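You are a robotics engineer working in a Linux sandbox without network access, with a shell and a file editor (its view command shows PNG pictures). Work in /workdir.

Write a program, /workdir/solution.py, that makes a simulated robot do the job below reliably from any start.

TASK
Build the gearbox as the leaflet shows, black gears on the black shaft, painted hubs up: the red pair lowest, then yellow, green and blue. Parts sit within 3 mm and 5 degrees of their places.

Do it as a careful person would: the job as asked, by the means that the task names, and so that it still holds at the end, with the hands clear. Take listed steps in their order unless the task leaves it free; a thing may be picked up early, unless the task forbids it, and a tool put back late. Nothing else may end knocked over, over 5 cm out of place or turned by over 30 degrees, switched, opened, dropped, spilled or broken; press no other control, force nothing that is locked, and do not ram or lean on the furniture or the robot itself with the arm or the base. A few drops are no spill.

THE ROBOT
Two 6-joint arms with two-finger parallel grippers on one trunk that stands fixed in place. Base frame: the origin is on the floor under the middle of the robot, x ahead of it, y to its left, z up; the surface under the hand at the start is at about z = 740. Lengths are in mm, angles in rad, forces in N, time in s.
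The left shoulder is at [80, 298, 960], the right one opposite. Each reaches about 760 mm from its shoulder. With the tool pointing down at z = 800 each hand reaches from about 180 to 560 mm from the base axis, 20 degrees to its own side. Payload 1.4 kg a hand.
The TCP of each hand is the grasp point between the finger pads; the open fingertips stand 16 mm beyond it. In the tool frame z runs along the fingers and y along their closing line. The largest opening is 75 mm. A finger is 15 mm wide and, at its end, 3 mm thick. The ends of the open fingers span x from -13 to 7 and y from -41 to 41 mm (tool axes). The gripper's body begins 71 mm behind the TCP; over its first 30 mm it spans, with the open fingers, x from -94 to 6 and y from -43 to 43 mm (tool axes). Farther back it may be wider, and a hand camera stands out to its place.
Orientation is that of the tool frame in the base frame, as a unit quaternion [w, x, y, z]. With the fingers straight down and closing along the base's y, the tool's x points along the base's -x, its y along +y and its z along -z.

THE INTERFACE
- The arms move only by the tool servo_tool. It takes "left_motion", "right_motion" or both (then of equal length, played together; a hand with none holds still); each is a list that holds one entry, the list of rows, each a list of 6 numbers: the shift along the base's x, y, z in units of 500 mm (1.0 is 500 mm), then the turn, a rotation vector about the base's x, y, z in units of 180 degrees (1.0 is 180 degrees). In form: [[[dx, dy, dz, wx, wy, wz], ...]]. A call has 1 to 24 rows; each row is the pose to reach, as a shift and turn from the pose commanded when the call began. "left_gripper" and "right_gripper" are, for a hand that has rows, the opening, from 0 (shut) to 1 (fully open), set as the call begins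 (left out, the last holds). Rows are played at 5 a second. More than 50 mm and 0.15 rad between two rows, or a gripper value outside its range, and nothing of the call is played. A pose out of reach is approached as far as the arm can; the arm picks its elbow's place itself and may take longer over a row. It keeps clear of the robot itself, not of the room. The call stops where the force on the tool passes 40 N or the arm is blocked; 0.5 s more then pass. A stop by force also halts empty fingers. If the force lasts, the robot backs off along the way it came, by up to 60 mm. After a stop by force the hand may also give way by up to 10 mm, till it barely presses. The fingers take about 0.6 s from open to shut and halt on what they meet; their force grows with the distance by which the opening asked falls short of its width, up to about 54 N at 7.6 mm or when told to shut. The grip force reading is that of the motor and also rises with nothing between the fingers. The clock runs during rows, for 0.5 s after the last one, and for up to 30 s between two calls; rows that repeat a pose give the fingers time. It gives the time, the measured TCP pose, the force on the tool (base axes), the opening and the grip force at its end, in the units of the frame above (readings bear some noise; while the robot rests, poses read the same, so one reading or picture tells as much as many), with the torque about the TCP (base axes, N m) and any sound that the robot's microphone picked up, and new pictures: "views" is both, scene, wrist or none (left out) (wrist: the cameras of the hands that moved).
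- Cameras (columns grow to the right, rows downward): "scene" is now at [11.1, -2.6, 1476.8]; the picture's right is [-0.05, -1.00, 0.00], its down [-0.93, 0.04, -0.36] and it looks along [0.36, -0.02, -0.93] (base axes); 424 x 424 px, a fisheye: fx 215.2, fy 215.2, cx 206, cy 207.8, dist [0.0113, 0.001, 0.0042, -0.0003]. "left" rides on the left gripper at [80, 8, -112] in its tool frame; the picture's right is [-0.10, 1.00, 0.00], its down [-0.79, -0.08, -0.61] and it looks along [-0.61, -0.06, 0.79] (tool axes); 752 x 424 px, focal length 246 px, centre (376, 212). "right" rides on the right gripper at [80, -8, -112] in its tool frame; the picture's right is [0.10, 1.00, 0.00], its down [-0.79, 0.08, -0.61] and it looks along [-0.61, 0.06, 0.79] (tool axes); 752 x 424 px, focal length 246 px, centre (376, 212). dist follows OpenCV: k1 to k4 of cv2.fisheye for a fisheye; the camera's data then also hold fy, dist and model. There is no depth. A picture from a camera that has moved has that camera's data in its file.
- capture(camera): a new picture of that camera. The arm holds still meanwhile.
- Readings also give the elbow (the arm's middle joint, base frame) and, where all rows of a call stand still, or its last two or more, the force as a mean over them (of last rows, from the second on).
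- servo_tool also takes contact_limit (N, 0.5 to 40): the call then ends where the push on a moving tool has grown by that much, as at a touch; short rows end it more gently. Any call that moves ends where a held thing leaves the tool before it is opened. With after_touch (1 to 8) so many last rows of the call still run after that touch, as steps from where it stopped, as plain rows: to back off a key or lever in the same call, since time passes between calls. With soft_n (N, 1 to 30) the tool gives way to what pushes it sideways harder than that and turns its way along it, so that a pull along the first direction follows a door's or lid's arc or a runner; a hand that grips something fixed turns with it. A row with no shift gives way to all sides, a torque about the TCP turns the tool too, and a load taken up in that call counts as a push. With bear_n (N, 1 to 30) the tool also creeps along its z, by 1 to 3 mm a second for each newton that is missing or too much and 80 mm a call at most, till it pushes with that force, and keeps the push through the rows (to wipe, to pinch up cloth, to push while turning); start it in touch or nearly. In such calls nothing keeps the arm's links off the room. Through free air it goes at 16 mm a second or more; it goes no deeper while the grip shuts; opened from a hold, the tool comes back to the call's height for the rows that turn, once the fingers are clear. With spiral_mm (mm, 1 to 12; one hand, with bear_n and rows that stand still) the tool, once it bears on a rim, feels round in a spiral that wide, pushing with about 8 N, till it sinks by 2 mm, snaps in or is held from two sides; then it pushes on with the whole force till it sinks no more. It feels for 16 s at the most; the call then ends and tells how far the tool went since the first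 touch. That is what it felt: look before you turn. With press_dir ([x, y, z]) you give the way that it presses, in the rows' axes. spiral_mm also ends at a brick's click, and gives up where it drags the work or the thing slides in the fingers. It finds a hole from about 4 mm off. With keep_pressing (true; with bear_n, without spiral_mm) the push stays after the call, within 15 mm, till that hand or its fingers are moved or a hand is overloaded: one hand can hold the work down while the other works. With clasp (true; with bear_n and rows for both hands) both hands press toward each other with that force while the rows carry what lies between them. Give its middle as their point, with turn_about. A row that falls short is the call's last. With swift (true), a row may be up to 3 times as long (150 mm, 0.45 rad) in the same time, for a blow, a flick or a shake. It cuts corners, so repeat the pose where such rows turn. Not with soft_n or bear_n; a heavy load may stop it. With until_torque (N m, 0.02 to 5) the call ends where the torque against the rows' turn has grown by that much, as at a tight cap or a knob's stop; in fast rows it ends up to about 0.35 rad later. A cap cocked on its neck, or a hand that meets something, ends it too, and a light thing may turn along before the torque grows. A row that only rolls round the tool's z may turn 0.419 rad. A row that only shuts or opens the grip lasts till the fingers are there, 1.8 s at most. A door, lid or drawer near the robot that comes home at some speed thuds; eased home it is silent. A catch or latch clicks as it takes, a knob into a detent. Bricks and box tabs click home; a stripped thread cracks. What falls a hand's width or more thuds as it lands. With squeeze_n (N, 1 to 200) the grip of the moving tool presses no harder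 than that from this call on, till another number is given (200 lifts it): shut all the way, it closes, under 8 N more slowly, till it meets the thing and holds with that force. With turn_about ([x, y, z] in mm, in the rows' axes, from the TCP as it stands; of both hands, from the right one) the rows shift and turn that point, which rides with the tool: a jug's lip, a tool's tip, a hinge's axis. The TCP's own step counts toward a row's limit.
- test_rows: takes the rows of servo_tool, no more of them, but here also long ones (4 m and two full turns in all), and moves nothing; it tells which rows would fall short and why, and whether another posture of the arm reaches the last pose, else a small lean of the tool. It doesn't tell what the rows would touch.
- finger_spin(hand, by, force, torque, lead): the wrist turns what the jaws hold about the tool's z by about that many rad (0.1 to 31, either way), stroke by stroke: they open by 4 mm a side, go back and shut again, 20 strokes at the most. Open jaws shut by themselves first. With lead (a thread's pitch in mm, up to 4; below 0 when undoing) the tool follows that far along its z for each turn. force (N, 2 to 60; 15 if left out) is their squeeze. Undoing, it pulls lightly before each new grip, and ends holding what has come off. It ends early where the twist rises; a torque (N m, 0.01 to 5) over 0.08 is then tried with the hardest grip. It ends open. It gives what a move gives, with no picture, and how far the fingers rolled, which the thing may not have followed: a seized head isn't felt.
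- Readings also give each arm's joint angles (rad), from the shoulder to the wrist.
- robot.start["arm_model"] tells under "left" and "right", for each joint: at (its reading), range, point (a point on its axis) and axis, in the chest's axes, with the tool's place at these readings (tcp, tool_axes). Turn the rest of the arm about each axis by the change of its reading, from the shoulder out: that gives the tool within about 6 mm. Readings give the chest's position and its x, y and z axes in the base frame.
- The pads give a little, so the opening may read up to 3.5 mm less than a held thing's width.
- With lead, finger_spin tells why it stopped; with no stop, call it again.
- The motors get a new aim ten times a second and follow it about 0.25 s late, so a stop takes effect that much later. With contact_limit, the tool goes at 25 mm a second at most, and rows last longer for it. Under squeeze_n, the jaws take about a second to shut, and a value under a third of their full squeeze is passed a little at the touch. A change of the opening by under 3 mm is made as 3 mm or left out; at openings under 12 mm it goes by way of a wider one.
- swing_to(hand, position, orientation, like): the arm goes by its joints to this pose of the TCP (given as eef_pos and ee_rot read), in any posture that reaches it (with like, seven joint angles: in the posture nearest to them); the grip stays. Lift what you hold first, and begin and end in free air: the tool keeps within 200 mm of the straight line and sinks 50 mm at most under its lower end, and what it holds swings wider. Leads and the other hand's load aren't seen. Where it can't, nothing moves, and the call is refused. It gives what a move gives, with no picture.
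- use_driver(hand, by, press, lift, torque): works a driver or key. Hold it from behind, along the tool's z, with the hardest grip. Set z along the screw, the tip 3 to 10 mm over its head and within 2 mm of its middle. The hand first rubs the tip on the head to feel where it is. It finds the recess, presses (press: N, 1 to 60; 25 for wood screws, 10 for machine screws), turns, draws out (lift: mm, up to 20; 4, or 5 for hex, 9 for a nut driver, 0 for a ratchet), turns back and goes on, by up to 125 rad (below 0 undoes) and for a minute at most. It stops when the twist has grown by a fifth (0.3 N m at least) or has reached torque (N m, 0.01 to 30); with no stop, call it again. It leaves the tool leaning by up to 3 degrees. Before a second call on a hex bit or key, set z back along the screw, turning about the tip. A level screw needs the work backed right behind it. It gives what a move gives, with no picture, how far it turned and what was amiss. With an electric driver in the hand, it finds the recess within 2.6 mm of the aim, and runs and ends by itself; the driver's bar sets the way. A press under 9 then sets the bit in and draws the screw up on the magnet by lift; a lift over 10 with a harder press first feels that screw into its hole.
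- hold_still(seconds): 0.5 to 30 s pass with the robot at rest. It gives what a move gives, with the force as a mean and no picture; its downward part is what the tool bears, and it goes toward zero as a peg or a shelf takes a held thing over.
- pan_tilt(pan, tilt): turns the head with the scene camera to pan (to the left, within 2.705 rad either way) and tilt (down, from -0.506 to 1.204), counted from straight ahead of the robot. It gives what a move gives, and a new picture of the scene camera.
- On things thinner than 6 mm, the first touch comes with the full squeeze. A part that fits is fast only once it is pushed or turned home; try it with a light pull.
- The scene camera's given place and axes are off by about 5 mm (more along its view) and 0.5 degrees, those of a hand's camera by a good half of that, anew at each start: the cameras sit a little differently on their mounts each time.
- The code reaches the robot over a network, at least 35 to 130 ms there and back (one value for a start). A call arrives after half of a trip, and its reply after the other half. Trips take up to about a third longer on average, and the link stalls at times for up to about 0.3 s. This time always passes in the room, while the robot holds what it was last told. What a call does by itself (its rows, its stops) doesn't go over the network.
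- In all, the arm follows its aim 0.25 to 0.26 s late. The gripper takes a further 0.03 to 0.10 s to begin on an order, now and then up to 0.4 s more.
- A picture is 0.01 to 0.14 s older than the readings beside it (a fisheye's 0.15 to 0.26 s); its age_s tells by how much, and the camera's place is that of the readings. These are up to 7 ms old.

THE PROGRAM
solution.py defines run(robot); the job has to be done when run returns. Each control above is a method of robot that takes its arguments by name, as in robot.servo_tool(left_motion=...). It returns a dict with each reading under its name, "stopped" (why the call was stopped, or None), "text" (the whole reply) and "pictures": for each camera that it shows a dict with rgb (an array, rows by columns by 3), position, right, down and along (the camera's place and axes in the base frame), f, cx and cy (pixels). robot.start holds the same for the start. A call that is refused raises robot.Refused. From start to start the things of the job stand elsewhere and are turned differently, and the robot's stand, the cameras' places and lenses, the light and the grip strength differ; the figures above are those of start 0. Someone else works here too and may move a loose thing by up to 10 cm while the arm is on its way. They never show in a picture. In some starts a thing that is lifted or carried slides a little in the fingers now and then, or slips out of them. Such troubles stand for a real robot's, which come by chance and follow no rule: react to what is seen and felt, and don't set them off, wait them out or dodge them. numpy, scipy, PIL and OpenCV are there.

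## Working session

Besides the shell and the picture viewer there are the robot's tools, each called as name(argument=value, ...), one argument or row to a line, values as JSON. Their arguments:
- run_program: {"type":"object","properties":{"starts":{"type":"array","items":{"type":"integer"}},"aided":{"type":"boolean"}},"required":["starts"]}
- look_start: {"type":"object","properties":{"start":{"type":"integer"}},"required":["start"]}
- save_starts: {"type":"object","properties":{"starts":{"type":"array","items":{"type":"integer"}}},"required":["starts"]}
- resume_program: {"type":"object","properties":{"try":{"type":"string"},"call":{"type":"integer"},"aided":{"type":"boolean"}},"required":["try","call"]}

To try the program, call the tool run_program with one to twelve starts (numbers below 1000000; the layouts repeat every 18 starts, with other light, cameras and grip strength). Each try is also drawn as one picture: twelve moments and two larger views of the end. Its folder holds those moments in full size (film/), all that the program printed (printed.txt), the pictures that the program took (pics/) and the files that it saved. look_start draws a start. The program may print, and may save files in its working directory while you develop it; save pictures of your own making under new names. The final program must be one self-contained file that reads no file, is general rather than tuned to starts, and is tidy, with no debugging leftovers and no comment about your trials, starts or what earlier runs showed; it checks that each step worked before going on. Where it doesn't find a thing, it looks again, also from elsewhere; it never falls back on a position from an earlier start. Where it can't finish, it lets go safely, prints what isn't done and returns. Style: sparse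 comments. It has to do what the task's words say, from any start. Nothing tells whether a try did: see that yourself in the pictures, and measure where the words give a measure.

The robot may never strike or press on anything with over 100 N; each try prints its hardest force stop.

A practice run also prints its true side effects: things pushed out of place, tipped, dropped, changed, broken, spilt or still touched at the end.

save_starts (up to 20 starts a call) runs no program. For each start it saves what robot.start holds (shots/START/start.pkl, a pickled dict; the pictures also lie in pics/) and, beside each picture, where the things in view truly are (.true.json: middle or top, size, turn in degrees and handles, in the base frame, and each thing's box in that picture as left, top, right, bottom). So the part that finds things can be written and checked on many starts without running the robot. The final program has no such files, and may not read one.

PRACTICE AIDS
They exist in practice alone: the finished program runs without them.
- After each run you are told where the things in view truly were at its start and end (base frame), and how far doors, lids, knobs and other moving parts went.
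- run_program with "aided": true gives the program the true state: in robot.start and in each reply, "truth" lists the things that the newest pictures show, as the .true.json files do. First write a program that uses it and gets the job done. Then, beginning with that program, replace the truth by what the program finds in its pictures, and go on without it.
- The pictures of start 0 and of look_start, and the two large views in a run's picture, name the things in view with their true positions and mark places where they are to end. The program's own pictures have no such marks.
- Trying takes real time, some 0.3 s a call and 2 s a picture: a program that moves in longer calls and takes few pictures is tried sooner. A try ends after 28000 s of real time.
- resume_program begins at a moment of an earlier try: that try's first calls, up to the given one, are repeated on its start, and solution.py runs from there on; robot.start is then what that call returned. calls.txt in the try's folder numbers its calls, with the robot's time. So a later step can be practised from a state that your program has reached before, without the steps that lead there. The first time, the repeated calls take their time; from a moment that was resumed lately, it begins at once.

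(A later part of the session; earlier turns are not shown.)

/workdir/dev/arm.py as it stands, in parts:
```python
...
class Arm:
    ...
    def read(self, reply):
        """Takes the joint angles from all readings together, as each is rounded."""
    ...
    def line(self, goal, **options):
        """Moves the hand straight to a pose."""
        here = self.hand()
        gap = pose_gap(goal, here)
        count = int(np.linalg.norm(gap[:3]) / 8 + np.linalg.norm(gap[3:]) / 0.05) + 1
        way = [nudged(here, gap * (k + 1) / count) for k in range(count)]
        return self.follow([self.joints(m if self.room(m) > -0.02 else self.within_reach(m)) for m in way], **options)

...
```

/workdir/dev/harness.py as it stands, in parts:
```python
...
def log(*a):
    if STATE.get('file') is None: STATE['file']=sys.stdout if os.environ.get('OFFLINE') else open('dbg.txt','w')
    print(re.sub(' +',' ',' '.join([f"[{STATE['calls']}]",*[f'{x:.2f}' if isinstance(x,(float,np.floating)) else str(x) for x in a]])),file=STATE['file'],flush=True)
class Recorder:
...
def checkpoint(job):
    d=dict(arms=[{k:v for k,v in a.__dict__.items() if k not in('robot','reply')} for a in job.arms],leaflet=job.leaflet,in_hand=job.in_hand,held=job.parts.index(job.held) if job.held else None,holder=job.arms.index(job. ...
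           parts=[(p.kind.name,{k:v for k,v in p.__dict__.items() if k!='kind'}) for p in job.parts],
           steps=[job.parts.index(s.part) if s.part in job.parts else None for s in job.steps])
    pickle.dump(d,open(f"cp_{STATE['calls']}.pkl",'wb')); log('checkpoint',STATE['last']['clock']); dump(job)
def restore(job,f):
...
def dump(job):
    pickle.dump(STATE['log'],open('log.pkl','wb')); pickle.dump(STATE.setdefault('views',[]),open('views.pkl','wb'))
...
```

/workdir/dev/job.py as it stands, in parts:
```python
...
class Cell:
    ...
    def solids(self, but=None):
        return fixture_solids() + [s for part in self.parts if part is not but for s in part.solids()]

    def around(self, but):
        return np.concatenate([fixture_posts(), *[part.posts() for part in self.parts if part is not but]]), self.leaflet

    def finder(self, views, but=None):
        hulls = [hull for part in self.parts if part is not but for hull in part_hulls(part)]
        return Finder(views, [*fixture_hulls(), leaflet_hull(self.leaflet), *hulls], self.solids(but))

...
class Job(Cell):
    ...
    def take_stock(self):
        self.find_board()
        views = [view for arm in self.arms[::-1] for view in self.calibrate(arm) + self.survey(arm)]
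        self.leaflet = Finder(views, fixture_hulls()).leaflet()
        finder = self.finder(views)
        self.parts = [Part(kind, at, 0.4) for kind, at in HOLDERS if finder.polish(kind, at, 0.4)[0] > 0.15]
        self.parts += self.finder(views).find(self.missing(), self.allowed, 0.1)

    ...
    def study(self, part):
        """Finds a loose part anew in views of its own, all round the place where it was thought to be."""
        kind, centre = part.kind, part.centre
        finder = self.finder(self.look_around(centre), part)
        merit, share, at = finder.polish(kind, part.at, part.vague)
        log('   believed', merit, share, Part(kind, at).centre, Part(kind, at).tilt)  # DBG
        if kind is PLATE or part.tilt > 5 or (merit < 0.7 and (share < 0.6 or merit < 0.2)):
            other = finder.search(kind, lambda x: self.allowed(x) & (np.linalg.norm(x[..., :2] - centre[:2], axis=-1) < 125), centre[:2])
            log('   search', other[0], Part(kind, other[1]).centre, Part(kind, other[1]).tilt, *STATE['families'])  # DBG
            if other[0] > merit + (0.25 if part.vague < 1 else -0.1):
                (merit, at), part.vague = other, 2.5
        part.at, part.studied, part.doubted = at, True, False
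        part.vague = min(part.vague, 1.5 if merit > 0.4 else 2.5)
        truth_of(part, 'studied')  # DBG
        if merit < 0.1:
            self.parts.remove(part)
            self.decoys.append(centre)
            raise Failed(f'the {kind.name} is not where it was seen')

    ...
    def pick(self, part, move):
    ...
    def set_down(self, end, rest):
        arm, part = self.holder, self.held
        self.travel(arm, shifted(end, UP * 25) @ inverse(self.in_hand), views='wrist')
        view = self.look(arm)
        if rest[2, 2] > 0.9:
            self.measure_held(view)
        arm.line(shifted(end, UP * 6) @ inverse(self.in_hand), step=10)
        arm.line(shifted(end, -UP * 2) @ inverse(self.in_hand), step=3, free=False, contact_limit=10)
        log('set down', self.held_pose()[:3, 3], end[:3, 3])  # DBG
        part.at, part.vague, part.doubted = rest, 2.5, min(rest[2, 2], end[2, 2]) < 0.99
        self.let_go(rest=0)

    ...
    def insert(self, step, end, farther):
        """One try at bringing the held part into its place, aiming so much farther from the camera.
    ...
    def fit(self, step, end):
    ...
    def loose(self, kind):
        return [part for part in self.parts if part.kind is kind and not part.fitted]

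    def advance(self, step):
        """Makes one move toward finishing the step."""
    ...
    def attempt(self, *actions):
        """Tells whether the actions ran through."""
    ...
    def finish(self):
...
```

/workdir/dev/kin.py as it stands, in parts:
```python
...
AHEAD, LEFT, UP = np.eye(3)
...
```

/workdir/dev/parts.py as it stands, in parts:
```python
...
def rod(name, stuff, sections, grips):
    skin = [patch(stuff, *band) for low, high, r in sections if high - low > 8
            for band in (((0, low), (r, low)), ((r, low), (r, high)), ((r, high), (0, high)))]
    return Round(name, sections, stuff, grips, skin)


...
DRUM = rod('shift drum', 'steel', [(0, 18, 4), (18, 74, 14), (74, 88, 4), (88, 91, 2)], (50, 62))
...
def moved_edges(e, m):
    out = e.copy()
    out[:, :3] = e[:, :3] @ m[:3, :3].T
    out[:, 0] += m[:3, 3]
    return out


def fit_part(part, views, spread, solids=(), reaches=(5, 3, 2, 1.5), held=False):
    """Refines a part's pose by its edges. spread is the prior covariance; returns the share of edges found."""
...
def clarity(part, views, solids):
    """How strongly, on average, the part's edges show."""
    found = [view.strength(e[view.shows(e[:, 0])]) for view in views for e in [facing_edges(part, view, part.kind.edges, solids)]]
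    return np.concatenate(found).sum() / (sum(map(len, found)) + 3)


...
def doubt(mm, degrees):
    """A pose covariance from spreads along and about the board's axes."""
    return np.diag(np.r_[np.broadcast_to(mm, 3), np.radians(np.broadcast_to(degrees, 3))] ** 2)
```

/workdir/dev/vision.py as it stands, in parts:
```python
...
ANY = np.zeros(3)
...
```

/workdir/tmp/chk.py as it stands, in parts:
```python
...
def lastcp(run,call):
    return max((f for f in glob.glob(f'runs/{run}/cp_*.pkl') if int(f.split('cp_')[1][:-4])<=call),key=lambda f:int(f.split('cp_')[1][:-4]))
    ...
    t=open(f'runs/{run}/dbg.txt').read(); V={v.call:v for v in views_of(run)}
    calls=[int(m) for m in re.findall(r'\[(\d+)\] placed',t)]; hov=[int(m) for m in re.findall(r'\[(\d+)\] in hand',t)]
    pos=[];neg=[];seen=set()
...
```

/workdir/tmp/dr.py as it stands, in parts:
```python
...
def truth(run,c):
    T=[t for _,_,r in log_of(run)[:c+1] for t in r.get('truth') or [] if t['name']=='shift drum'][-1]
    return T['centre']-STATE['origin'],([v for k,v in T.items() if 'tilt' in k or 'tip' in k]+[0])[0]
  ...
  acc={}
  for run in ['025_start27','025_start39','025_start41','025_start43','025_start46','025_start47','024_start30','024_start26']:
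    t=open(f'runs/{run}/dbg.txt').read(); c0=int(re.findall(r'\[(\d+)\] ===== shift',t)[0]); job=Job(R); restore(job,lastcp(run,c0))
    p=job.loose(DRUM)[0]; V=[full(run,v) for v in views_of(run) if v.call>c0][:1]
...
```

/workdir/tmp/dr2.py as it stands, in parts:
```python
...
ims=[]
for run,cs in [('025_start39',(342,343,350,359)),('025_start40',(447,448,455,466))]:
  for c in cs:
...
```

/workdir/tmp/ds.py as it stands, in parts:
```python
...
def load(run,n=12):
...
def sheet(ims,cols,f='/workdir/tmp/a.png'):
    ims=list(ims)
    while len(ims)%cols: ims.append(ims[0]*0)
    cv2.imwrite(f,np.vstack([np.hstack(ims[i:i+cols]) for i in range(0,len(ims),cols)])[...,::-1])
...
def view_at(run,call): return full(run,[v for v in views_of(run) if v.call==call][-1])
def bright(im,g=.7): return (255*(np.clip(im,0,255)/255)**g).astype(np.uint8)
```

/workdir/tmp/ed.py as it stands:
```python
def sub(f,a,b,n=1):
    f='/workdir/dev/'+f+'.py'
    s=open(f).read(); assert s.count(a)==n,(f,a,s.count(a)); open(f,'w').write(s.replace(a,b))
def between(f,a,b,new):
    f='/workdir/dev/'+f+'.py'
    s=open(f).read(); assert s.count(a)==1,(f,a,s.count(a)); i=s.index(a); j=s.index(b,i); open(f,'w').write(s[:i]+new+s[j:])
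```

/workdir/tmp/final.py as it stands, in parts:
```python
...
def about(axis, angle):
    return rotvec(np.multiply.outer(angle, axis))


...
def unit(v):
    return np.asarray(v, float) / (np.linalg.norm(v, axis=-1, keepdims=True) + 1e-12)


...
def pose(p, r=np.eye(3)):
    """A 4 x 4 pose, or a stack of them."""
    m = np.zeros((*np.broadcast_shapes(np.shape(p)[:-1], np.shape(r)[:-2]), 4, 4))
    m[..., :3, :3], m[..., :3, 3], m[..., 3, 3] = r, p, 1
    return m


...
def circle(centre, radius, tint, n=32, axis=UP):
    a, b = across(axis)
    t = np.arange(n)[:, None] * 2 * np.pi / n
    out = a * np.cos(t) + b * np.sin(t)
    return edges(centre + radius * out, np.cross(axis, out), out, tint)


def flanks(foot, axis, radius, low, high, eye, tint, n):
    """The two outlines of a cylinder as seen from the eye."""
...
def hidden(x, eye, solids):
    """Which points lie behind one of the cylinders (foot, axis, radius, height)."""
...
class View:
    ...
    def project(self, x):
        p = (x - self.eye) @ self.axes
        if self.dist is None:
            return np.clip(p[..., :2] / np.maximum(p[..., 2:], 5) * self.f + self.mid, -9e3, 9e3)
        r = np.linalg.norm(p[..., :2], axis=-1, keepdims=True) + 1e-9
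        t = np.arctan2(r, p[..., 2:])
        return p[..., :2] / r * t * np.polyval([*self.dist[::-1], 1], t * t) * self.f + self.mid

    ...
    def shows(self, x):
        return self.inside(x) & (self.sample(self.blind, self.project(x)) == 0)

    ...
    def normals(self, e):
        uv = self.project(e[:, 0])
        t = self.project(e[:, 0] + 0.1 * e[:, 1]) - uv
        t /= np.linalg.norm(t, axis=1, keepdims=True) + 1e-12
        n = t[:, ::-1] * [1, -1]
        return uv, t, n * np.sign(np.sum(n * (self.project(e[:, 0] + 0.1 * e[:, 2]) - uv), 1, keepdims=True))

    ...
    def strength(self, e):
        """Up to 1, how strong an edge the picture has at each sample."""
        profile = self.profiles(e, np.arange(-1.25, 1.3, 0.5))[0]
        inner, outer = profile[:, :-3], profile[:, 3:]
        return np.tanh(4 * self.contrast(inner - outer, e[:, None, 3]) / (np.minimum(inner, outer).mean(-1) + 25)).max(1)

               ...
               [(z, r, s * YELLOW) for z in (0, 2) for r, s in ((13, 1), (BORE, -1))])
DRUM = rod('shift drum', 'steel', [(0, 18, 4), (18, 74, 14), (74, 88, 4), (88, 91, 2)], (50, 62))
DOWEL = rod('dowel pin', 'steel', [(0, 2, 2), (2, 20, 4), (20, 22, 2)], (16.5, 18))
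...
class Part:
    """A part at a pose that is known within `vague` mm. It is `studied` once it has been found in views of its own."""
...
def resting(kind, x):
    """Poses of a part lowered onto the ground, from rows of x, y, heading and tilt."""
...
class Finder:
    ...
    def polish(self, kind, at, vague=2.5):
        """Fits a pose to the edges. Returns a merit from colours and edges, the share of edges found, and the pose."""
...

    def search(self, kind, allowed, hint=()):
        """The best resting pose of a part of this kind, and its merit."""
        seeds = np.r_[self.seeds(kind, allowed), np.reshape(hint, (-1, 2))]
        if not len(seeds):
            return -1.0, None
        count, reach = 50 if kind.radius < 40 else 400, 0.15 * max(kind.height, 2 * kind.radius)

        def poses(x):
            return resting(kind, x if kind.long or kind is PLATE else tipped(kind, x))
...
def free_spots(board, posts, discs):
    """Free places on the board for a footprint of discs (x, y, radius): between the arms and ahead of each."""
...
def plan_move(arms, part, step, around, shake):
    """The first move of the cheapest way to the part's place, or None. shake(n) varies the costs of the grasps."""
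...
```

View /workdir/tmp/a.png

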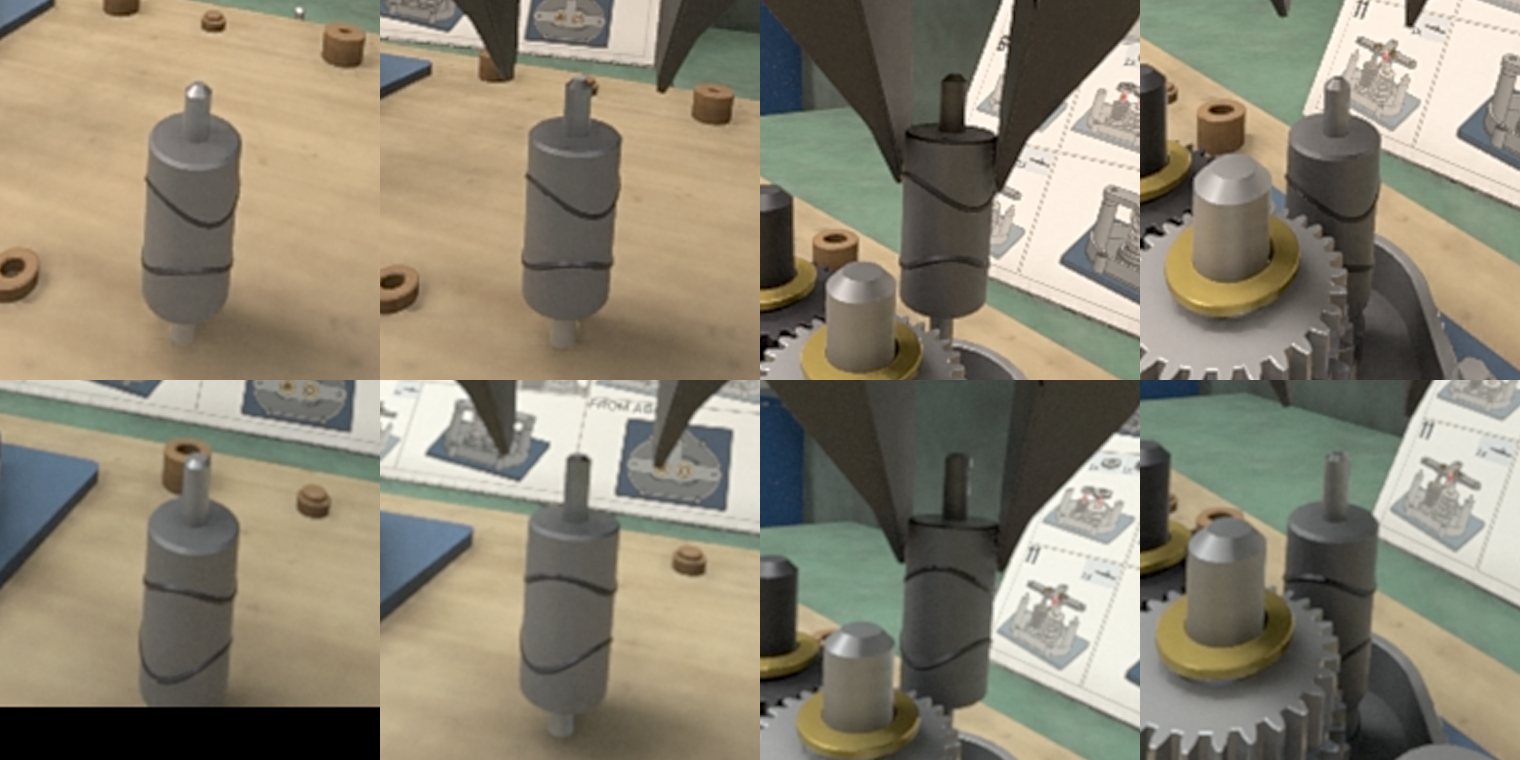

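```bash
cd /workdir; grep -l 'studied' runs/0{18,19,2}*/dbg.txt | while read f; do awk '/=====/{n=$0} /truth studied/{ if (n ~ /drum/) print FILENAME, n, $0}' $f; done | cut -c1-170; cat > tmp/dr3.py <<'E'
import sys; sys.path.insert(0,'/workdir/tmp')
from dr import *
D=[]
def add(run,calls,label,tag,at=None):
    job=Job(R); restore(job,lastcp(run,calls[-1]+(1 if tag=='seat' else 0)))
    p=[p for p in job.parts if p.kind is DRUM]
    V=[view_at(run,c) for c in calls]
    if at is None: at=p[0].at
    D.append((run,calls,label,tag,at,V,job.solids(p[0] if p else None)))
for run in ['025_start27','025_start39','025_start41','025_start43','025_start46','025_start47','025_start52','024_start30','024_start26']:
    t=open(f'runs/{run}/dbg.txt').read(); t=t[t.index('===== shift'):]; t=t[:t.index('===== dowel')]
    s=[int(m) for m in re.findall(r'\[(\d+)\] +sight',t)]; pl=[int(m) for m in re.findall(r'\[(\d+)\] placed',t)]
    add(run,s[:1],1,'stand1'); add(run,s[1:2],1,'stand2'); add(run,pl[:1],1,'seat',pose([BOSS_X,0,DRUM_FOOT]))
run='025_start40'
add(run,[447],-1,'stand1'); add(run,[448],-1,'stand2'); add(run,[466],-1,'seat',pose([BOSS_X,0,DRUM_FOOT]))
for calls,c in (([411,412,413],413),([430,431,432],432)):
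    job=Job(R); restore(job,lastcp(run,c)); x=truth(run,c)[0]; V=[view_at(run,k) for k in calls]
    job.parts=[p for p in job.parts if p.kind is not DRUM]
    m,at=job.finder(V).search(DRUM,lambda y:np.linalg.norm(y[...,:2]-x[:2],axis=-1)<60,x[:2]); print(m,at[:3,2],Part(DRUM,at).centre,x)
    D.append((run,calls,0,'lie',at,V,job.solids()))
pickle.dump(D,open('tmp/drum.pkl','wb'))
E
python3 tmp/dr3.py
```

```text
runs/018_start10/dbg.txt [332] ===== shift drum [ -11.16 -281.17 13.97] 91.15 [335] truth studied [-1.2 -0.9 -0.4] [90]
runs/025_start40/dbg.txt [410] ===== shift drum [ 66.34 -177.34 13.58] 90.05 [413] truth studied [-2.3 -3. -0.1] [90]
runs/025_start40/dbg.txt [429] ===== shift drum [-120. -324. 45.5] 0.00 [432] truth studied [ 1. 1.5 -0.9] [90]
0.8511780407983729 [0.56 0.83 0.01] [  66.11 -177.69   13.74] [  65.  -179.    13.5]
0.9265750997094516 [-0.    1.    0.01] [-118.99 -265.51   14.37] [-118.  -264.    13.5]grep: runs/019*/dbg.txt: No such file or directory
```

```bash
cd /workdir; cat > tmp/dr4.py <<'E'
import sys; sys.path.insert(0,'/workdir/tmp')
from dr import *
import parts as P
D=pickle.load(open('tmp/drum.pkl','rb'))
D[-2]=D[-2][:2]+(1,)+D[-2][3:]; D[-1]=D[-1][:2]+(-1,)+D[-1][3:]
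def test(rp,rb,tipr,verbose=False):
    body=P.rod('b','steel',[(7,20,rp),(20,74,rb),(74,87,rp)],(50,))
    body.edges=lambda eye:np.concatenate([circle(UP*z,rb,ANY,36) for z in (20,74)]+[flanks(np.zeros(3),UP,r,a,b,eye,ANY,n) for r,a,b,n in((rb,22,72,24),(rp,7,19,6),(rp,75,87,6))])
    rows=[]
    for run,calls,label,tag,at,V,solids in D:
        p=Part(body,at)
        ax=np.kron(np.eye(2),at[:3,:3])
        if tag=='lie': spread=doubt([2,2,.7],[2,2,4])
        elif tag=='seat': spread=doubt([.7,.7,.5],[1,1,.1])
        else: spread=doubt([1.5,1.5,2],[.5,.5,.1])
        share=fit_part(p,V,spread,solids,(5,3,2,1.5))
        Ls=np.arange(14,24.1,.5); prof=[]
        for z0,s in ((20,-1),(74,1)):
            tot=np.zeros(len(Ls)); n=0
            for v in V:
                es=[moved_edges(circle(UP*(z0+s*L),tipr,ANY,24),p.at) for L in Ls]
                e=es[len(es)//2]; uv,_,nn=v.normals(e); d=v.project(e[:,0]+s*p.at[:3,2])-uv
                w=np.maximum(np.sum(d*nn,1),0)**2*(v.shows(e[:,0])&~hidden(e[:,0],v.eye,[*solids,(p.at[:3,3]+20*p.at[:3,2],p.at[:3,2],rb,54)]))
                tot+=[v.strength(x)@w for x in es]; n+=w.sum()
            prof.append(tot/(n+1e-3))
        rows.append(prof)
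        f=lambda x:'%4.1f(%.2f)'%((Ls@(w:=np.maximum(x-.85*x.max(),0)+1e-9)/w.sum()),x.max())
        print(run,tag,label,'share %.2f'%share,'dz %.1f'%((p.at[:3,3]-at[:3,3])@at[:3,2]),'bottom',f(prof[0]),'top',f(prof[1]))
test(3.75,14,2.5)
E
python3 tmp/dr4.py
```

```text
025_start27 stand1 1 share 0.68 dz -1.9 bottom 19.6(0.58) top 15.7(0.99)
025_start27 stand2 1 share 0.76 dz 0.3 bottom 14.0(0.50) top 15.3(1.00)
025_start27 seat 1 share 0.68 dz -0.1 bottom 19.0(0.00) top 17.1(1.00)
025_start39 stand1 1 share 0.82 dz -1.9 bottom 22.7(0.20) top 16.8(0.90)
025_start39 stand2 1 share 0.78 dz -0.3 bottom 21.6(0.32) top 18.0(0.97)
025_start39 seat 1 share 0.84 dz -0.2 bottom 19.0(0.00) top 17.4(1.00)
025_start41 stand1 1 share 0.73 dz -1.2 bottom 20.3(0.48) top 16.1(0.96)
025_start41 stand2 1 share 0.79 dz 0.3 bottom 14.0(0.49) top 15.6(1.00)
025_start41 seat 1 share 0.78 dz 0.1 bottom 19.0(0.00) top 17.3(1.00)
025_start43 stand1 1 share 0.69 dz -1.2 bottom 19.9(0.59) top 14.5(0.86)
025_start43 stand2 1 share 0.74 dz 0.6 bottom 21.5(0.55) top 14.9(0.98)
025_start43 seat 1 share 0.80 dz -0.2 bottom 19.0(0.00) top 17.2(1.00)
025_start46 stand1 1 share 0.64 dz -1.7 bottom 19.0(0.00) top 14.2(0.93)
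025_start46 stand2 1 share 0.65 dz 0.2 bottom 21.9(0.41) top 15.0(0.98)
025_start46 seat 1 share 0.75 dz -0.3 bottom 19.0(0.00) top 16.3(0.89)
025_start47 stand1 1 share 0.66 dz -0.8 bottom 19.1(0.57) top 14.9(0.91)
025_start47 stand2 1 share 0.70 dz 0.4 bottom 20.2(0.28) top 15.2(0.98)
025_start47 seat 1 share 0.71 dz -0.3 bottom 19.0(0.00) top 17.2(0.99)
025_start52 stand1 1 share 0.76 dz -0.1 bottom 19.0(0.00) top 15.1(0.95)
025_start52 stand2 1 share 0.77 dz -0.6 bottom 15.9(0.35) top 20.0(0.94)
025_start52 seat 1 share 0.76 dz -0.1 bottom 19.0(0.00) top 17.1(1.00)
024_start30 stand1 1 share 0.64 dz -1.2 bottom 19.5(0.54) top 14.8(0.93)
024_start30 stand2 1 share 0.69 dz 0.7 bottom 19.9(0.18) top 15.3(0.88)
024_start30 seat 1 share 0.70 dz -0.3 bottom 19.0(0.00) top 17.1(0.83)
024_start26 stand1 1 share 0.62 dz -0.8 bottom 19.4(0.20) top 15.7(0.93)
024_start26 stand2 1 share 0.64 dz 0.8 bottom 21.6(0.18) top 14.5(0.41)
024_start26 seat 1 share 0.71 dz -0.1 bottom 19.0(0.00) top 17.1(0.87)
025_start40 stand1 -1 share 0.59 dz -1.1 bottom 19.0(0.00) top 17.1(0.77)
025_start40 stand2 -1 share 0.81 dz -2.4 bottom 16.9(0.56) top 18.5(1.00)
025_start40 seat -1 share 0.80 dz 0.0 bottom 19.0(0.00) top 18.6(0.50)
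025_start40 lie 1 share 0.70 dz -1.9 bottom 18.3(0.64) top 16.5(0.86)
025_start40 lie -1 share 0.63 dz -1.8 bottom 15.1(0.85) top 18.9(0.71)
```

```bash
cd /workdir; cat > tmp/dr5.py <<'E'
import sys; sys.path.insert(0,'/workdir/tmp')
from dr import *
D=pickle.load(open('tmp/drum.pkl','rb')); ims=[]
for k in (4,7,10,29-1):
    run,calls,label,tag,at,V,solids=D[k]; v=V[0]
    x=truth(run,calls[0])[0] if restore(Job(R),lastcp(run,calls[0])) is None else 0
    # rectify onto the vertical plane through the axis, facing the camera
    body=Part(DRUM,pose([*x[:2],0]))
    to=unit((v.eye-x)*[1,1,0]); side=np.cross(UP,to)
    print(run,calls,x,'elev',np.degrees(np.arctan2(v.eye[2]-80,np.linalg.norm((v.eye-x)[:2]))),v.share)
    s=9; g=np.stack(np.meshgrid(np.arange(-20,20,1/s),np.arange(97,-5,-1/s)),-1)
    P=np.array([*x[:2],0])+g[...,:1]*side+g[...,1:]*UP
    uv=v.project(P).astype(np.float32); im=bright(cv2.remap(v.img,uv,None,cv2.INTER_CUBIC)).copy()
    for z in range(0,96,5):
        y=int((97-z)*s); cv2.line(im,(0,y),(25,y),(255,0,0),1); cv2.putText(im,str(z),(27,y+4),0,.4,(255,0,0))
    for z in (0,17,20,71,74,88,91):
        y=int((97-z)*s); im[y,::6]=(0,255,0)
    ims.append(im)
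sheet(ims,4)
E
python3 tmp/dr5.py
```

```text
025_start39 [343] [-128.  -288.    44.5] elev 21.78897860021501 0.7974683544303798
025_start41 [391] [   7.  -222.    44.5] elev 29.444418788924892 0.8687150837988827
025_start43 [291] [  57.  -157.    44.5] elev 27.882800562699156 0.8226744186046512
025_start40 [448] [ -34.  -191.    44.5] elev 16.823922494420856 0.79296875
```

View /workdir/tmp/a.png

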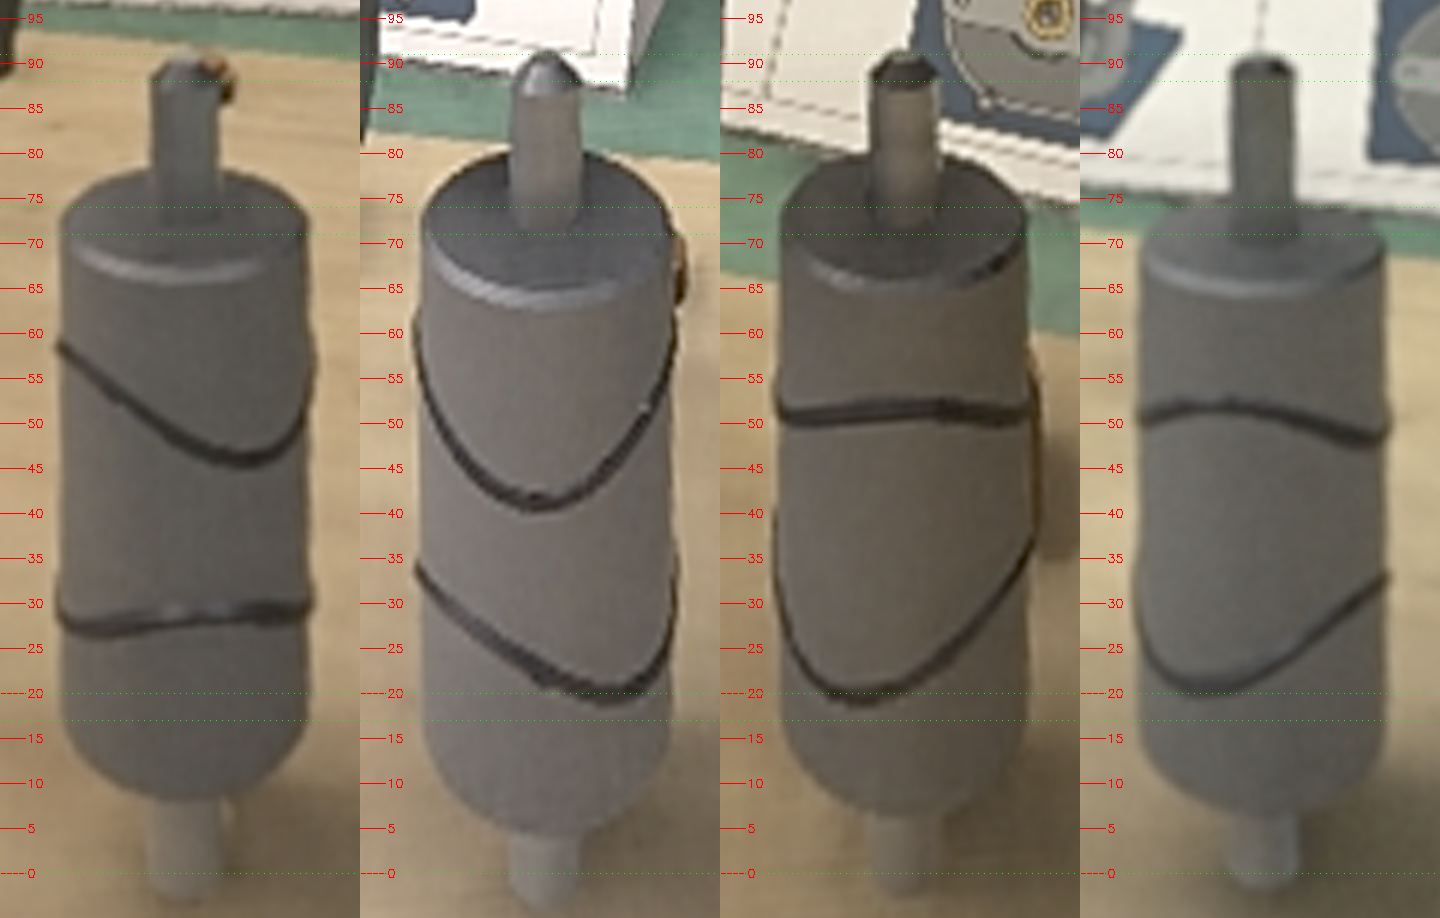

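```bash
cd /workdir; cat > tmp/dr4.py <<'E'
import sys; sys.path.insert(0,'/workdir/tmp')
from dr import *
import parts as P
D=pickle.load(open('tmp/drum.pkl','rb'))
D[-2]=D[-2][:2]+(1,)+D[-2][3:]; D[-1]=D[-1][:2]+(-1,)+D[-1][3:]
def rimscore(p,V,solids,circles):
    out=[]
    for z,r in circles:
        tot=n=0
        for v in V:
            e=moved_edges(circle(UP*z,r,ANY,24),p.at); uv,_,nn=v.normals(e); d=v.project(e[:,0]+p.at[:3,2])-uv
            w=np.sum(d*nn,1)**2*(v.shows(e[:,0])&~hidden(e[:,0],v.eye,[*solids,*p.solids()]))
            tot+=v.strength(e)@w; n+=w.sum()
        out.append(tot/(n+1.0))
    return np.array(out)
def test(sec,mid):
    K=P.rod('b','steel',sec,(50,)); 
    for run,calls,label,tag,at,V,solids in D:
        if tag=='lie': spread=doubt([2,2,.7],[2,2,4])
        elif tag=='seat': spread=doubt([.7,.7,.5],[1,1,.1])
        else: spread=doubt([1.5,1.5,.5],[.5,.5,.1])
        c=45 if tag[:2]=='st' else mid
        res=[]
        for a in (at,at@pose(UP*2*c,about(AHEAD,np.pi))):
            p=Part(K,a); share=fit_part(p,V,spread,solids,(5,3,2,1.5))
            res.append(np.r_[share,clarity(p,V,solids),rimscore(p,V,solids,[(0,3),(sec[2][0],13.5),(sec[2][1],13.5),(90,1.75)])])
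        print(run,tag.ljust(6),'%2d'%label,(label*(res[0]-res[1])).round(2),res[label<0].round(2))
test([(0,1,3),(1,20,3.75),(20.3,73.4,13.6),(73.4,87.5,3.75),(87.5,90,1.75)],46.85)
E
python3 tmp/dr4.py
```

```text
025_start27 stand1  1 [ 0.16  0.12 -0.13  0.21  0.7   0.59] [0.6  0.7  0.44 0.32 0.82 0.59]
025_start27 stand2  1 [ 0.07  0.05 -0.47  0.26  0.58  0.39] [0.6  0.69 0.26 0.46 0.66 0.65]
025_start27 seat    1 [ 0.04  0.06 -0.37 -0.41  0.42  0.49] [0.47 0.67 0.   0.3  0.71 0.49]
025_start39 stand1  1 [ 0.12  0.12 -0.35  0.39  0.66  0.49] [0.67 0.73 0.16 0.54 0.74 0.64]
025_start39 stand2  1 [ 0.13  0.09 -0.36  0.52  0.65  0.63] [0.68 0.7  0.28 0.65 0.71 0.89]
025_start39 seat    1 [-0.03  0.03 -0.39 -0.46  0.39  0.42] [0.56 0.69 0.   0.26 0.72 0.42]
025_start41 stand1  1 [ 0.11  0.1  -0.23  0.19  0.5   0.58] [0.56 0.71 0.34 0.31 0.71 0.58]
025_start41 stand2  1 [ 0.07  0.1  -0.35  0.4   0.57  0.43] [0.59 0.68 0.23 0.53 0.71 0.63]
025_start41 seat    1 [-0.05  0.02 -0.34 -0.5   0.48  0.31] [0.46 0.67 0.   0.29 0.78 0.31]
025_start43 stand1  1 [0.2  0.12 0.16 0.26 0.54 0.44] [0.64 0.66 0.48 0.36 0.78 0.44]
025_start43 stand2  1 [ 0.04  0.07 -0.28  0.35  0.61  0.41] [0.61 0.71 0.46 0.48 0.7  0.88]
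025_start43 seat    1 [ 0.01  0.09 -0.37 -0.54  0.58  0.6 ] [0.47 0.71 0.   0.25 0.72 0.6 ]
025_start46 stand1  1 [ 0.14  0.1  -0.08 -0.25  0.23  0.57] [0.59 0.62 0.26 0.39 0.62 0.57]
025_start46 stand2  1 [ 0.17  0.08 -0.24  0.12  0.65  0.58] [0.65 0.63 0.32 0.31 0.76 0.58]
025_start46 seat    1 [ 0.03  0.07 -0.28 -0.87  0.87  0.49] [0.57 0.69 0.   0.   0.87 0.49]
025_start47 stand1  1 [ 0.16  0.11 -0.03  0.27  0.51  0.5 ] [0.59 0.61 0.46 0.38 0.68 0.5 ]
025_start47 stand2  1 [ 0.05  0.05 -0.58  0.12  0.6   0.44] [0.55 0.64 0.24 0.33 0.74 0.67]
025_start47 seat    1 [-0.01  0.04 -0.36 -0.49  0.49  0.38] [0.5  0.64 0.   0.24 0.73 0.38]
025_start52 stand1  1 [ 0.15  0.07 -0.74  0.05  0.67  0.58] [0.6  0.64 0.   0.15 0.68 0.58]
025_start52 stand2  1 [ 0.03  0.04 -0.46  0.54  0.39  0.4 ] [0.55 0.55 0.15 0.65 0.72 0.54]
025_start52 seat    1 [-0.09 -0.02 -0.66 -0.38  0.35  0.5 ] [0.41 0.7  0.   0.35 0.76 0.5 ]
024_start30 stand1  1 [ 0.21  0.08 -0.48  0.18  0.56  0.55] [0.55 0.58 0.34 0.3  0.7  0.55]
024_start30 stand2  1 [ 0.07  0.05 -0.35  0.02  0.57  0.33] [0.49 0.52 0.14 0.21 0.66 0.47]
024_start30 seat    1 [ 0.07  0.07 -0.4  -0.81  0.81  0.37] [0.58 0.68 0.   0.   0.81 0.37]
024_start26 stand1  1 [ 0.17  0.04 -0.57  0.19  0.55  0.4 ] [0.55 0.54 0.15 0.28 0.66 0.56]
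024_start26 stand2  1 [ 0.05  0.05 -0.17  0.31  0.43  0.17] [0.47 0.47 0.16 0.39 0.5  0.32]
024_start26 seat    1 [ 0.    0.04 -0.38 -0.24  0.24  0.44] [0.5  0.61 0.   0.41 0.65 0.44]
025_start40 stand1 -1 [ 0.05  0.08  0.53  0.43 -0.32 -0.71] [0.61 0.72 0.53 0.71 0.09 0.  ]
025_start40 stand2 -1 [ 0.07  0.08  0.66  0.1  -0.42 -0.16] [0.7  0.72 0.92 0.54 0.21 0.4 ]
025_start40 seat   -1 [ 0.07  0.04  0.33  0.38 -0.37 -0.12] [0.51 0.61 0.33 0.7  0.32 0.  ]
025_start40 lie     1 [ 0.08  0.04  0.35 -0.08  0.09  0.42] [0.68 0.66 0.51 0.6  0.68 0.79]
025_start40 lie    -1 [0.18 0.12 0.26 0.14 0.35 0.03] [0.55 0.64 0.64 0.49 0.65 0.81]
```

```bash
cd /workdir/tmp; python3 - <<'E'
from ed import *
sub('parts',"[(0, 18, 4), (18, 74, 14), (74, 88, 4), (88, 91, 2)]","[(0, 1, 3), (1, 20, 3.75), (20, 73.5, 13.75), (73.5, 87.5, 3.75), (87.5, 90, 1.75)]")
sub('detect','''    def search(self, kind, allowed, hint=()):''','''    def drum_ends(self, at):
        """This pose of the drum or the reverse, whichever fits better: its ends differ only in the length of their pins."""
        pivot = DRUM.middle[2] if abs(at[2, 2]) > 0.99 else np.mean(DRUM.sections[2][:2])
        fits = [self.polish(DRUM, m, 1.5)[1:] for m in (at, at @ pose(2 * pivot * UP, about(AHEAD, np.pi)))]
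        log('   ends', *[x for share, m in fits for x in (share, clarity(Part(DRUM, m), self.views, self.solids))], at[:3, 2])  # DBG
        return max(fits, key=lambda fit: fit[0] + clarity(Part(DRUM, fit[1]), self.views, self.solids))[1]

    def search(self, kind, allowed, hint=()):''')
sub('job',"        part.at, part.studied, part.doubted = at, True, False\n","        part.at, part.studied, part.doubted = finder.drum_ends(at) if kind is DRUM else at, True, False\n")
sub('job',"part.at, part.vague, part.doubted = rest, 2.5, min(rest[2, 2], end[2, 2]) < 0.99","part.at, part.vague, part.doubted = rest, 2.5, min(rest[2, 2], end[2, 2]) < 0.99 or part.kind is DRUM")
E
cat > /workdir/solution.py <<'E'
import sys,traceback,os,glob
os.environ['OPENBLAS_NUM_THREADS']='1'
sys.path.insert(0,'/workdir/dev')
from harness import *
from job import *
cv2.setNumThreads(1)
class Lay:
    depth=10
    def __init__(s,p): s.p=p
    def places(s): return s.p,np.zeros(len(s.p))
def run(robot):
    job=Job(Recorder(robot)); rnd=np.random.default_rng(int(robot.start['left_eef_pos'][0]*10))
    try:
        job.take_stock(); checkpoint(job)
        def lay(tilt):
            part=job.loose(DRUM)[0]
            for _ in range(10):
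                spots=free_spots(job.arms[0].board,job.around(part)[0],np.array([[0,0,48.]]))
                h=rnd.random()*6.28; spot=spots[rnd.integers(3)]
                P=resting(DRUM,np.array([[*spot,h+half,np.radians(-tilt if half else tilt)] for half in (0,np.pi)]))
                P=(P[:1]@DRUM.spins)
                move=plan_move(job.arms,part,Lay(P),job.around(part),lambda n:np.zeros(n))
                if move and move.rest is None: break
            job.pick(part,move); rest=move.end if move.rest is None else move.rest; job.set_down(move.end,rest)
            log('LAID',rest[:3,2]); checkpoint(job); job.study(part); log('RESULT',part.at[:3,2]@rest[:3,2]); part.at=part.at if part.at[:3,2]@rest[:3,2]>-.5 else part.at@pose(UP*93.5,about(AHEAD,np.pi)); checkpoint(job)
        for k in range(6):
            job.attempt(job.recover,lambda: job.study(job.loose(DRUM)[0]) if job.loose(DRUM)[0].doubted else None,lambda:lay(90))
        job.attempt(job.recover)
        # upside down, then into its seat
        job.attempt(lambda:lay(180))
        st=[s for s in job.steps if s.kind is DRUM][0]
        for k in range(8):
            if not st.part: job.attempt(job.recover,lambda:job.advance(st)); checkpoint(job)
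        job.finish()
    except Exception: traceback.print_exc(file=sys.stdout); log(traceback.format_exc())
    dump(job)
E
```

```text
(no output)
```

run_program(
  starts=[0,19,21,26],
  aided=true,
)

```text
start 0: the program ran to its end; ended at 481 s after 180 calls; force stops 0; side effects: none; picture: runs/026_start0/film.png
truly, at the start (base frame, mm): ball bearing middle [348.0, 295.0, 759.0], turned 147.0 degrees; main shaft middle [624.0, 210.0, 804.0], turned -90.0 degrees; thrust washer middle [624.0, 285.0, 763.0], turned -90.0 degrees; dowel pin middle [506.0, 290.0, 765.0], turned 117.0 degrees; ball bearing middle [348.0, -16.0, 759.0], turned -30.0 degrees; output shaft middle [624.0, -90.0, 801.0], turned -90.0 degrees; thrust washer middle [624.0, -165.0, 763.0], turned -90.0 degrees; dowel pin middle [656.0, -164.0, 765.0], turned -122.0 degrees; smallest black gear middle [457.0, 327.0, 760.0], turned -16.0 degrees; largest silver gear middle [457.0, -227.0, 760.0], turned 23.0 degrees; small black gear middle [589.0, 381.0, 760.0], turned 66.0 degrees; large silver gear middle [570.0, -304.0, 760.0], turned 147.0 degrees; large black gear middle [353.0, 234.0, 760.0], turned -56.0 degrees; small silver gear middle [554.0, -109.0, 760.0], turned -110.0 degrees; largest black gear middle [377.0, 127.0, 760.0], turned -127.0 degrees; smallest silver gear middle [400.0, -94.0, 760.0], turned -107.0 degrees
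truly, at the end (base frame, mm): ball bearing middle [348.0, 295.0, 759.0], turned 147.0 degrees; main shaft middle [624.0, 210.0, 804.0], turned -90.0 degrees; thrust washer middle [624.0, 285.0, 763.0], turned -90.0 degrees; ball bearing middle [348.0, -16.0, 759.0], turned -30.0 degrees; output shaft middle [624.0, -90.0, 801.0], turned -90.0 degrees; thrust washer middle [624.0, -165.0, 763.0], turned -90.0 degrees; dowel pin middle [656.0, -164.0, 765.0], turned -122.0 degrees; largest silver gear middle [457.0, -227.0, 760.0], turned 23.0 degrees; large silver gear middle [570.0, -304.0, 760.0], turned 147.0 degrees; large black gear middle [353.0, 234.0, 760.0], turned -56.0 degrees; small silver gear middle [554.0, -109.0, 760.0], turned -110.0 degrees; largest black gear middle [377.0, 127.0, 760.0], turned -127.0 degrees; smallest silver gear middle [400.0, -94.0, 760.0], turned -107.0 degrees; shift drum middle [569.0, 60.0, 814.0], turned -71.0 degrees; end plate middle [459.0, 411.0, 770.0], turned 0.0 degrees
Not fitted (the shift drum has moved): ball bearing, ball bearing, black shaft, silver shaft, black gear with the red hub, silver gear with the red hub, black gear with the yellow hub, silver gear with the yellow hub, black gear with the green hub, silver gear with the green hub, black gear with the blue hub, silver gear with the blue hub, thrust washer, thrust washer, dowel pin, dowel pin, end plate

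start 19: the program ran to its end; ended at 523 s after 196 calls; force stops 0; side effects: none; picture: runs/026_start19/film.png
truly, at the start (base frame, mm): ball bearing middle [384.0, -34.0, 759.0], turned -76.0 degrees; main shaft middle [624.0, 60.0, 804.0], turned -90.0 degrees; thrust washer middle [624.0, 135.0, 763.0], turned -90.0 degrees; dowel pin middle [484.0, 145.0, 765.0], turned -2.0 degrees; ball bearing middle [375.0, -168.0, 759.0], turned 155.0 degrees; output shaft middle [624.0, -240.0, 801.0], turned -90.0 degrees; thrust washer middle [624.0, -315.0, 763.0], turned -90.0 degrees; dowel pin middle [325.0, -338.0, 751.0], turned -61.0 degrees; smallest black gear middle [431.0, 342.0, 752.0], turned 178.0 degrees; largest silver gear middle [506.0, -414.0, 760.0], turned 102.0 degrees; small black gear middle [448.0, 50.0, 760.0], turned 76.0 degrees; large silver gear middle [345.0, -395.0, 760.0], turned 36.0 degrees; large black gear middle [586.0, 281.0, 760.0], turned -38.0 degrees; small silver gear middle [681.0, -432.0, 756.0], turned -70.0 degrees; largest black gear middle [354.0, 47.0, 760.0], turned -36.0 degrees; smallest silver gear middle [327.0, -243.0, 755.0], turned 15.0 degrees
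truly, at the end (base frame, mm): ball bearing middle [384.0, -34.0, 759.0], turned -76.0 degrees; main shaft middle [624.0, 60.0, 804.0], turned -90.0 degrees; thrust washer middle [624.0, 135.0, 763.0], turned -90.0 degrees; dowel pin middle [484.0, 145.0, 765.0], turned -2.0 degrees; ball bearing middle [375.0, -168.0, 759.0], turned 155.0 degrees; output shaft middle [624.0, -240.0, 801.0], turned -90.0 degrees; thrust washer middle [624.0, -315.0, 763.0], turned -90.0 degrees; dowel pin middle [325.0, -338.0, 751.0], turned -61.0 degrees; largest silver gear middle [506.0, -414.0, 760.0], turned 102.0 degrees; small black gear middle [448.0, 50.0, 760.0], turned 76.0 degrees; large silver gear middle [345.0, -395.0, 760.0], turned 36.0 degrees; large black gear middle [586.0, 281.0, 760.0], turned -38.0 degrees; small silver gear middle [681.0, -432.0, 755.0], turned -70.0 degrees; largest black gear middle [354.0, 47.0, 760.0], turned -36.0 degrees; smallest silver gear middle [327.0, -243.0, 755.0], turned 15.0 degrees; shift drum middle [569.0, -90.0, 814.0], turned -173.0 degrees
Not fitted (None): ball bearing, ball bearing, black shaft, silver shaft, black gear with the red hub, silver gear with the red hub, black gear with the yellow hub, silver gear with the yellow hub, black gear with the green hub, silver gear with the green hub, black gear with the blue hub, silver gear with the blue hub, thrust washer, thrust washer, dowel pin, dowel pin, end plate

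start 21: the program ran to its end; ended at 494 s after 203 calls; force stops 0; side effects: none; picture: runs/026_start21/film.png
truly, at the start (base frame, mm): ball bearing middle [515.0, 299.0, 759.0], turned -179.0 degrees; main shaft middle [624.0, 210.0, 804.0], turned -90.0 degrees; thrust washer middle [624.0, 285.0, 763.0], turned -90.0 degrees; dowel pin middle [529.0, 250.0, 765.0], turned -44.0 degrees; ball bearing middle [505.0, -291.0, 759.0], turned 168.0 degrees; output shaft middle [624.0, -90.0, 801.0], turned -90.0 degrees; thrust washer middle [624.0, -165.0, 763.0], turned -90.0 degrees; smallest black gear middle [306.0, 303.0, 746.0], turned 93.0 degrees; largest silver gear middle [391.0, -40.0, 760.0], turned 51.0 degrees; small black gear middle [582.0, 229.0, 760.0], turned 73.0 degrees; large silver gear middle [517.0, -144.0, 760.0], turned 173.0 degrees; large black gear middle [347.0, 125.0, 760.0], turned -72.0 degrees; small silver gear middle [326.0, -148.0, 755.0], turned 171.0 degrees; largest black gear middle [406.0, 140.0, 760.0], turned 91.0 degrees; smallest silver gear middle [628.0, -229.0, 760.0], turned 2.0 degrees; shift drum middle [391.0, -228.0, 799.0], turned -23.0 degrees
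truly, at the end (base frame, mm): ball bearing middle [515.0, 299.0, 759.0], turned -179.0 degrees; main shaft middle [624.0, 210.0, 804.0], turned -90.0 degrees; thrust washer middle [624.0, 285.0, 763.0], turned -90.0 degrees; dowel pin middle [529.0, 250.0, 765.0], turned -44.0 degrees; ball bearing middle [505.0, -291.0, 759.0], turned 168.0 degrees; output shaft middle [624.0, -90.0, 801.0], turned -90.0 degrees; thrust washer middle [624.0, -165.0, 763.0], turned -90.0 degrees; largest silver gear middle [391.0, -40.0, 760.0], turned 51.0 degrees; small black gear middle [582.0, 229.0, 760.0], turned 73.0 degrees; large silver gear middle [517.0, -144.0, 760.0], turned 173.0 degrees; large black gear middle [347.0, 125.0, 760.0], turned -72.0 degrees; small silver gear middle [326.0, -148.0, 755.0], turned 171.0 degrees; largest black gear middle [406.0, 140.0, 760.0], turned 91.0 degrees; smallest silver gear middle [628.0, -229.0, 760.0], turned 2.0 degrees; shift drum middle [569.0, 60.0, 814.0], turned -151.0 degrees; end plate middle [459.0, 411.0, 770.0], turned 0.0 degrees
Not fitted (None): ball bearing, ball bearing, black shaft, silver shaft, black gear with the red hub, silver gear with the red hub, black gear with the yellow hub, silver gear with the yellow hub, black gear with the green hub, silver gear with the green hub, black gear with the blue hub, silver gear with the blue hub, thrust washer, thrust washer, dowel pin, dowel pin, end plate

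start 26: the program ran to its end; ended at 480 s after 198 calls; force stops 0; side effects: none; picture: runs/026_start26/film.png
truly, at the start (base frame, mm): ball bearing middle [340.0, 139.0, 759.0], turned -176.0 degrees; main shaft middle [624.0, 210.0, 804.0], turned -90.0 degrees; thrust washer middle [624.0, 285.0, 763.0], turned -90.0 degrees; ball bearing middle [410.0, -119.0, 759.0], turned 154.0 degrees; output shaft middle [624.0, -90.0, 801.0], turned -90.0 degrees; dowel pin middle [479.0, -94.0, 765.0], turned -132.0 degrees; smallest black gear middle [420.0, 164.0, 760.0], turned -55.0 degrees; largest silver gear middle [443.0, -267.0, 760.0], turned -28.0 degrees; small black gear middle [500.0, 213.0, 760.0], turned 93.0 degrees; large silver gear middle [543.0, -152.0, 760.0], turned 123.0 degrees; large black gear middle [652.0, 418.0, 760.0], turned 66.0 degrees; small silver gear middle [352.0, -197.0, 760.0], turned -92.0 degrees; largest black gear middle [476.0, 276.0, 760.0], turned 17.0 degrees; smallest silver gear middle [374.0, -15.0, 760.0], turned -19.0 degrees; shift drum middle [573.0, -294.0, 799.0], turned 147.0 degrees; end plate middle [459.0, 411.0, 770.0], turned 0.0 degrees
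truly, at the end (base frame, mm): ball bearing middle [340.0, 139.0, 759.0], turned -176.0 degrees; main shaft middle [624.0, 210.0, 804.0], turned -90.0 degrees; thrust washer middle [624.0, 285.0, 763.0], turned -90.0 degrees; ball bearing middle [410.0, -119.0, 759.0], turned 154.0 degrees; output shaft middle [624.0, -90.0, 801.0], turned -90.0 degrees; thrust washer middle [624.0, -165.0, 763.0], turned -90.0 degrees; dowel pin middle [479.0, -94.0, 765.0], turned -132.0 degrees; largest silver gear middle [443.0, -267.0, 760.0], turned -28.0 degrees; small black gear middle [500.0, 213.0, 760.0], turned 93.0 degrees; large silver gear middle [543.0, -152.0, 760.0], turned 123.0 degrees; large black gear middle [652.0, 418.0, 760.0], turned 66.0 degrees; small silver gear middle [352.0, -197.0, 760.0], turned -92.0 degrees; largest black gear middle [476.0, 276.0, 760.0], turned 17.0 degrees; smallest silver gear middle [374.0, -15.0, 760.0], turned -19.0 degrees; shift drum middle [569.0, 60.0, 814.0], turned -60.0 degrees; end plate middle [459.0, 411.0, 770.0], turned 0.0 degrees
Not fitted (None): ball bearing, ball bearing, black shaft, silver shaft, black gear with the red hub, silver gear with the red hub, black gear with the yellow hub, silver gear with the yellow hub, black gear with the green hub, silver gear with the green hub, black gear with the blue hub, silver gear with the blue hub, thrust washer, thrust washer, dowel pin, dowel pin, end plate
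```

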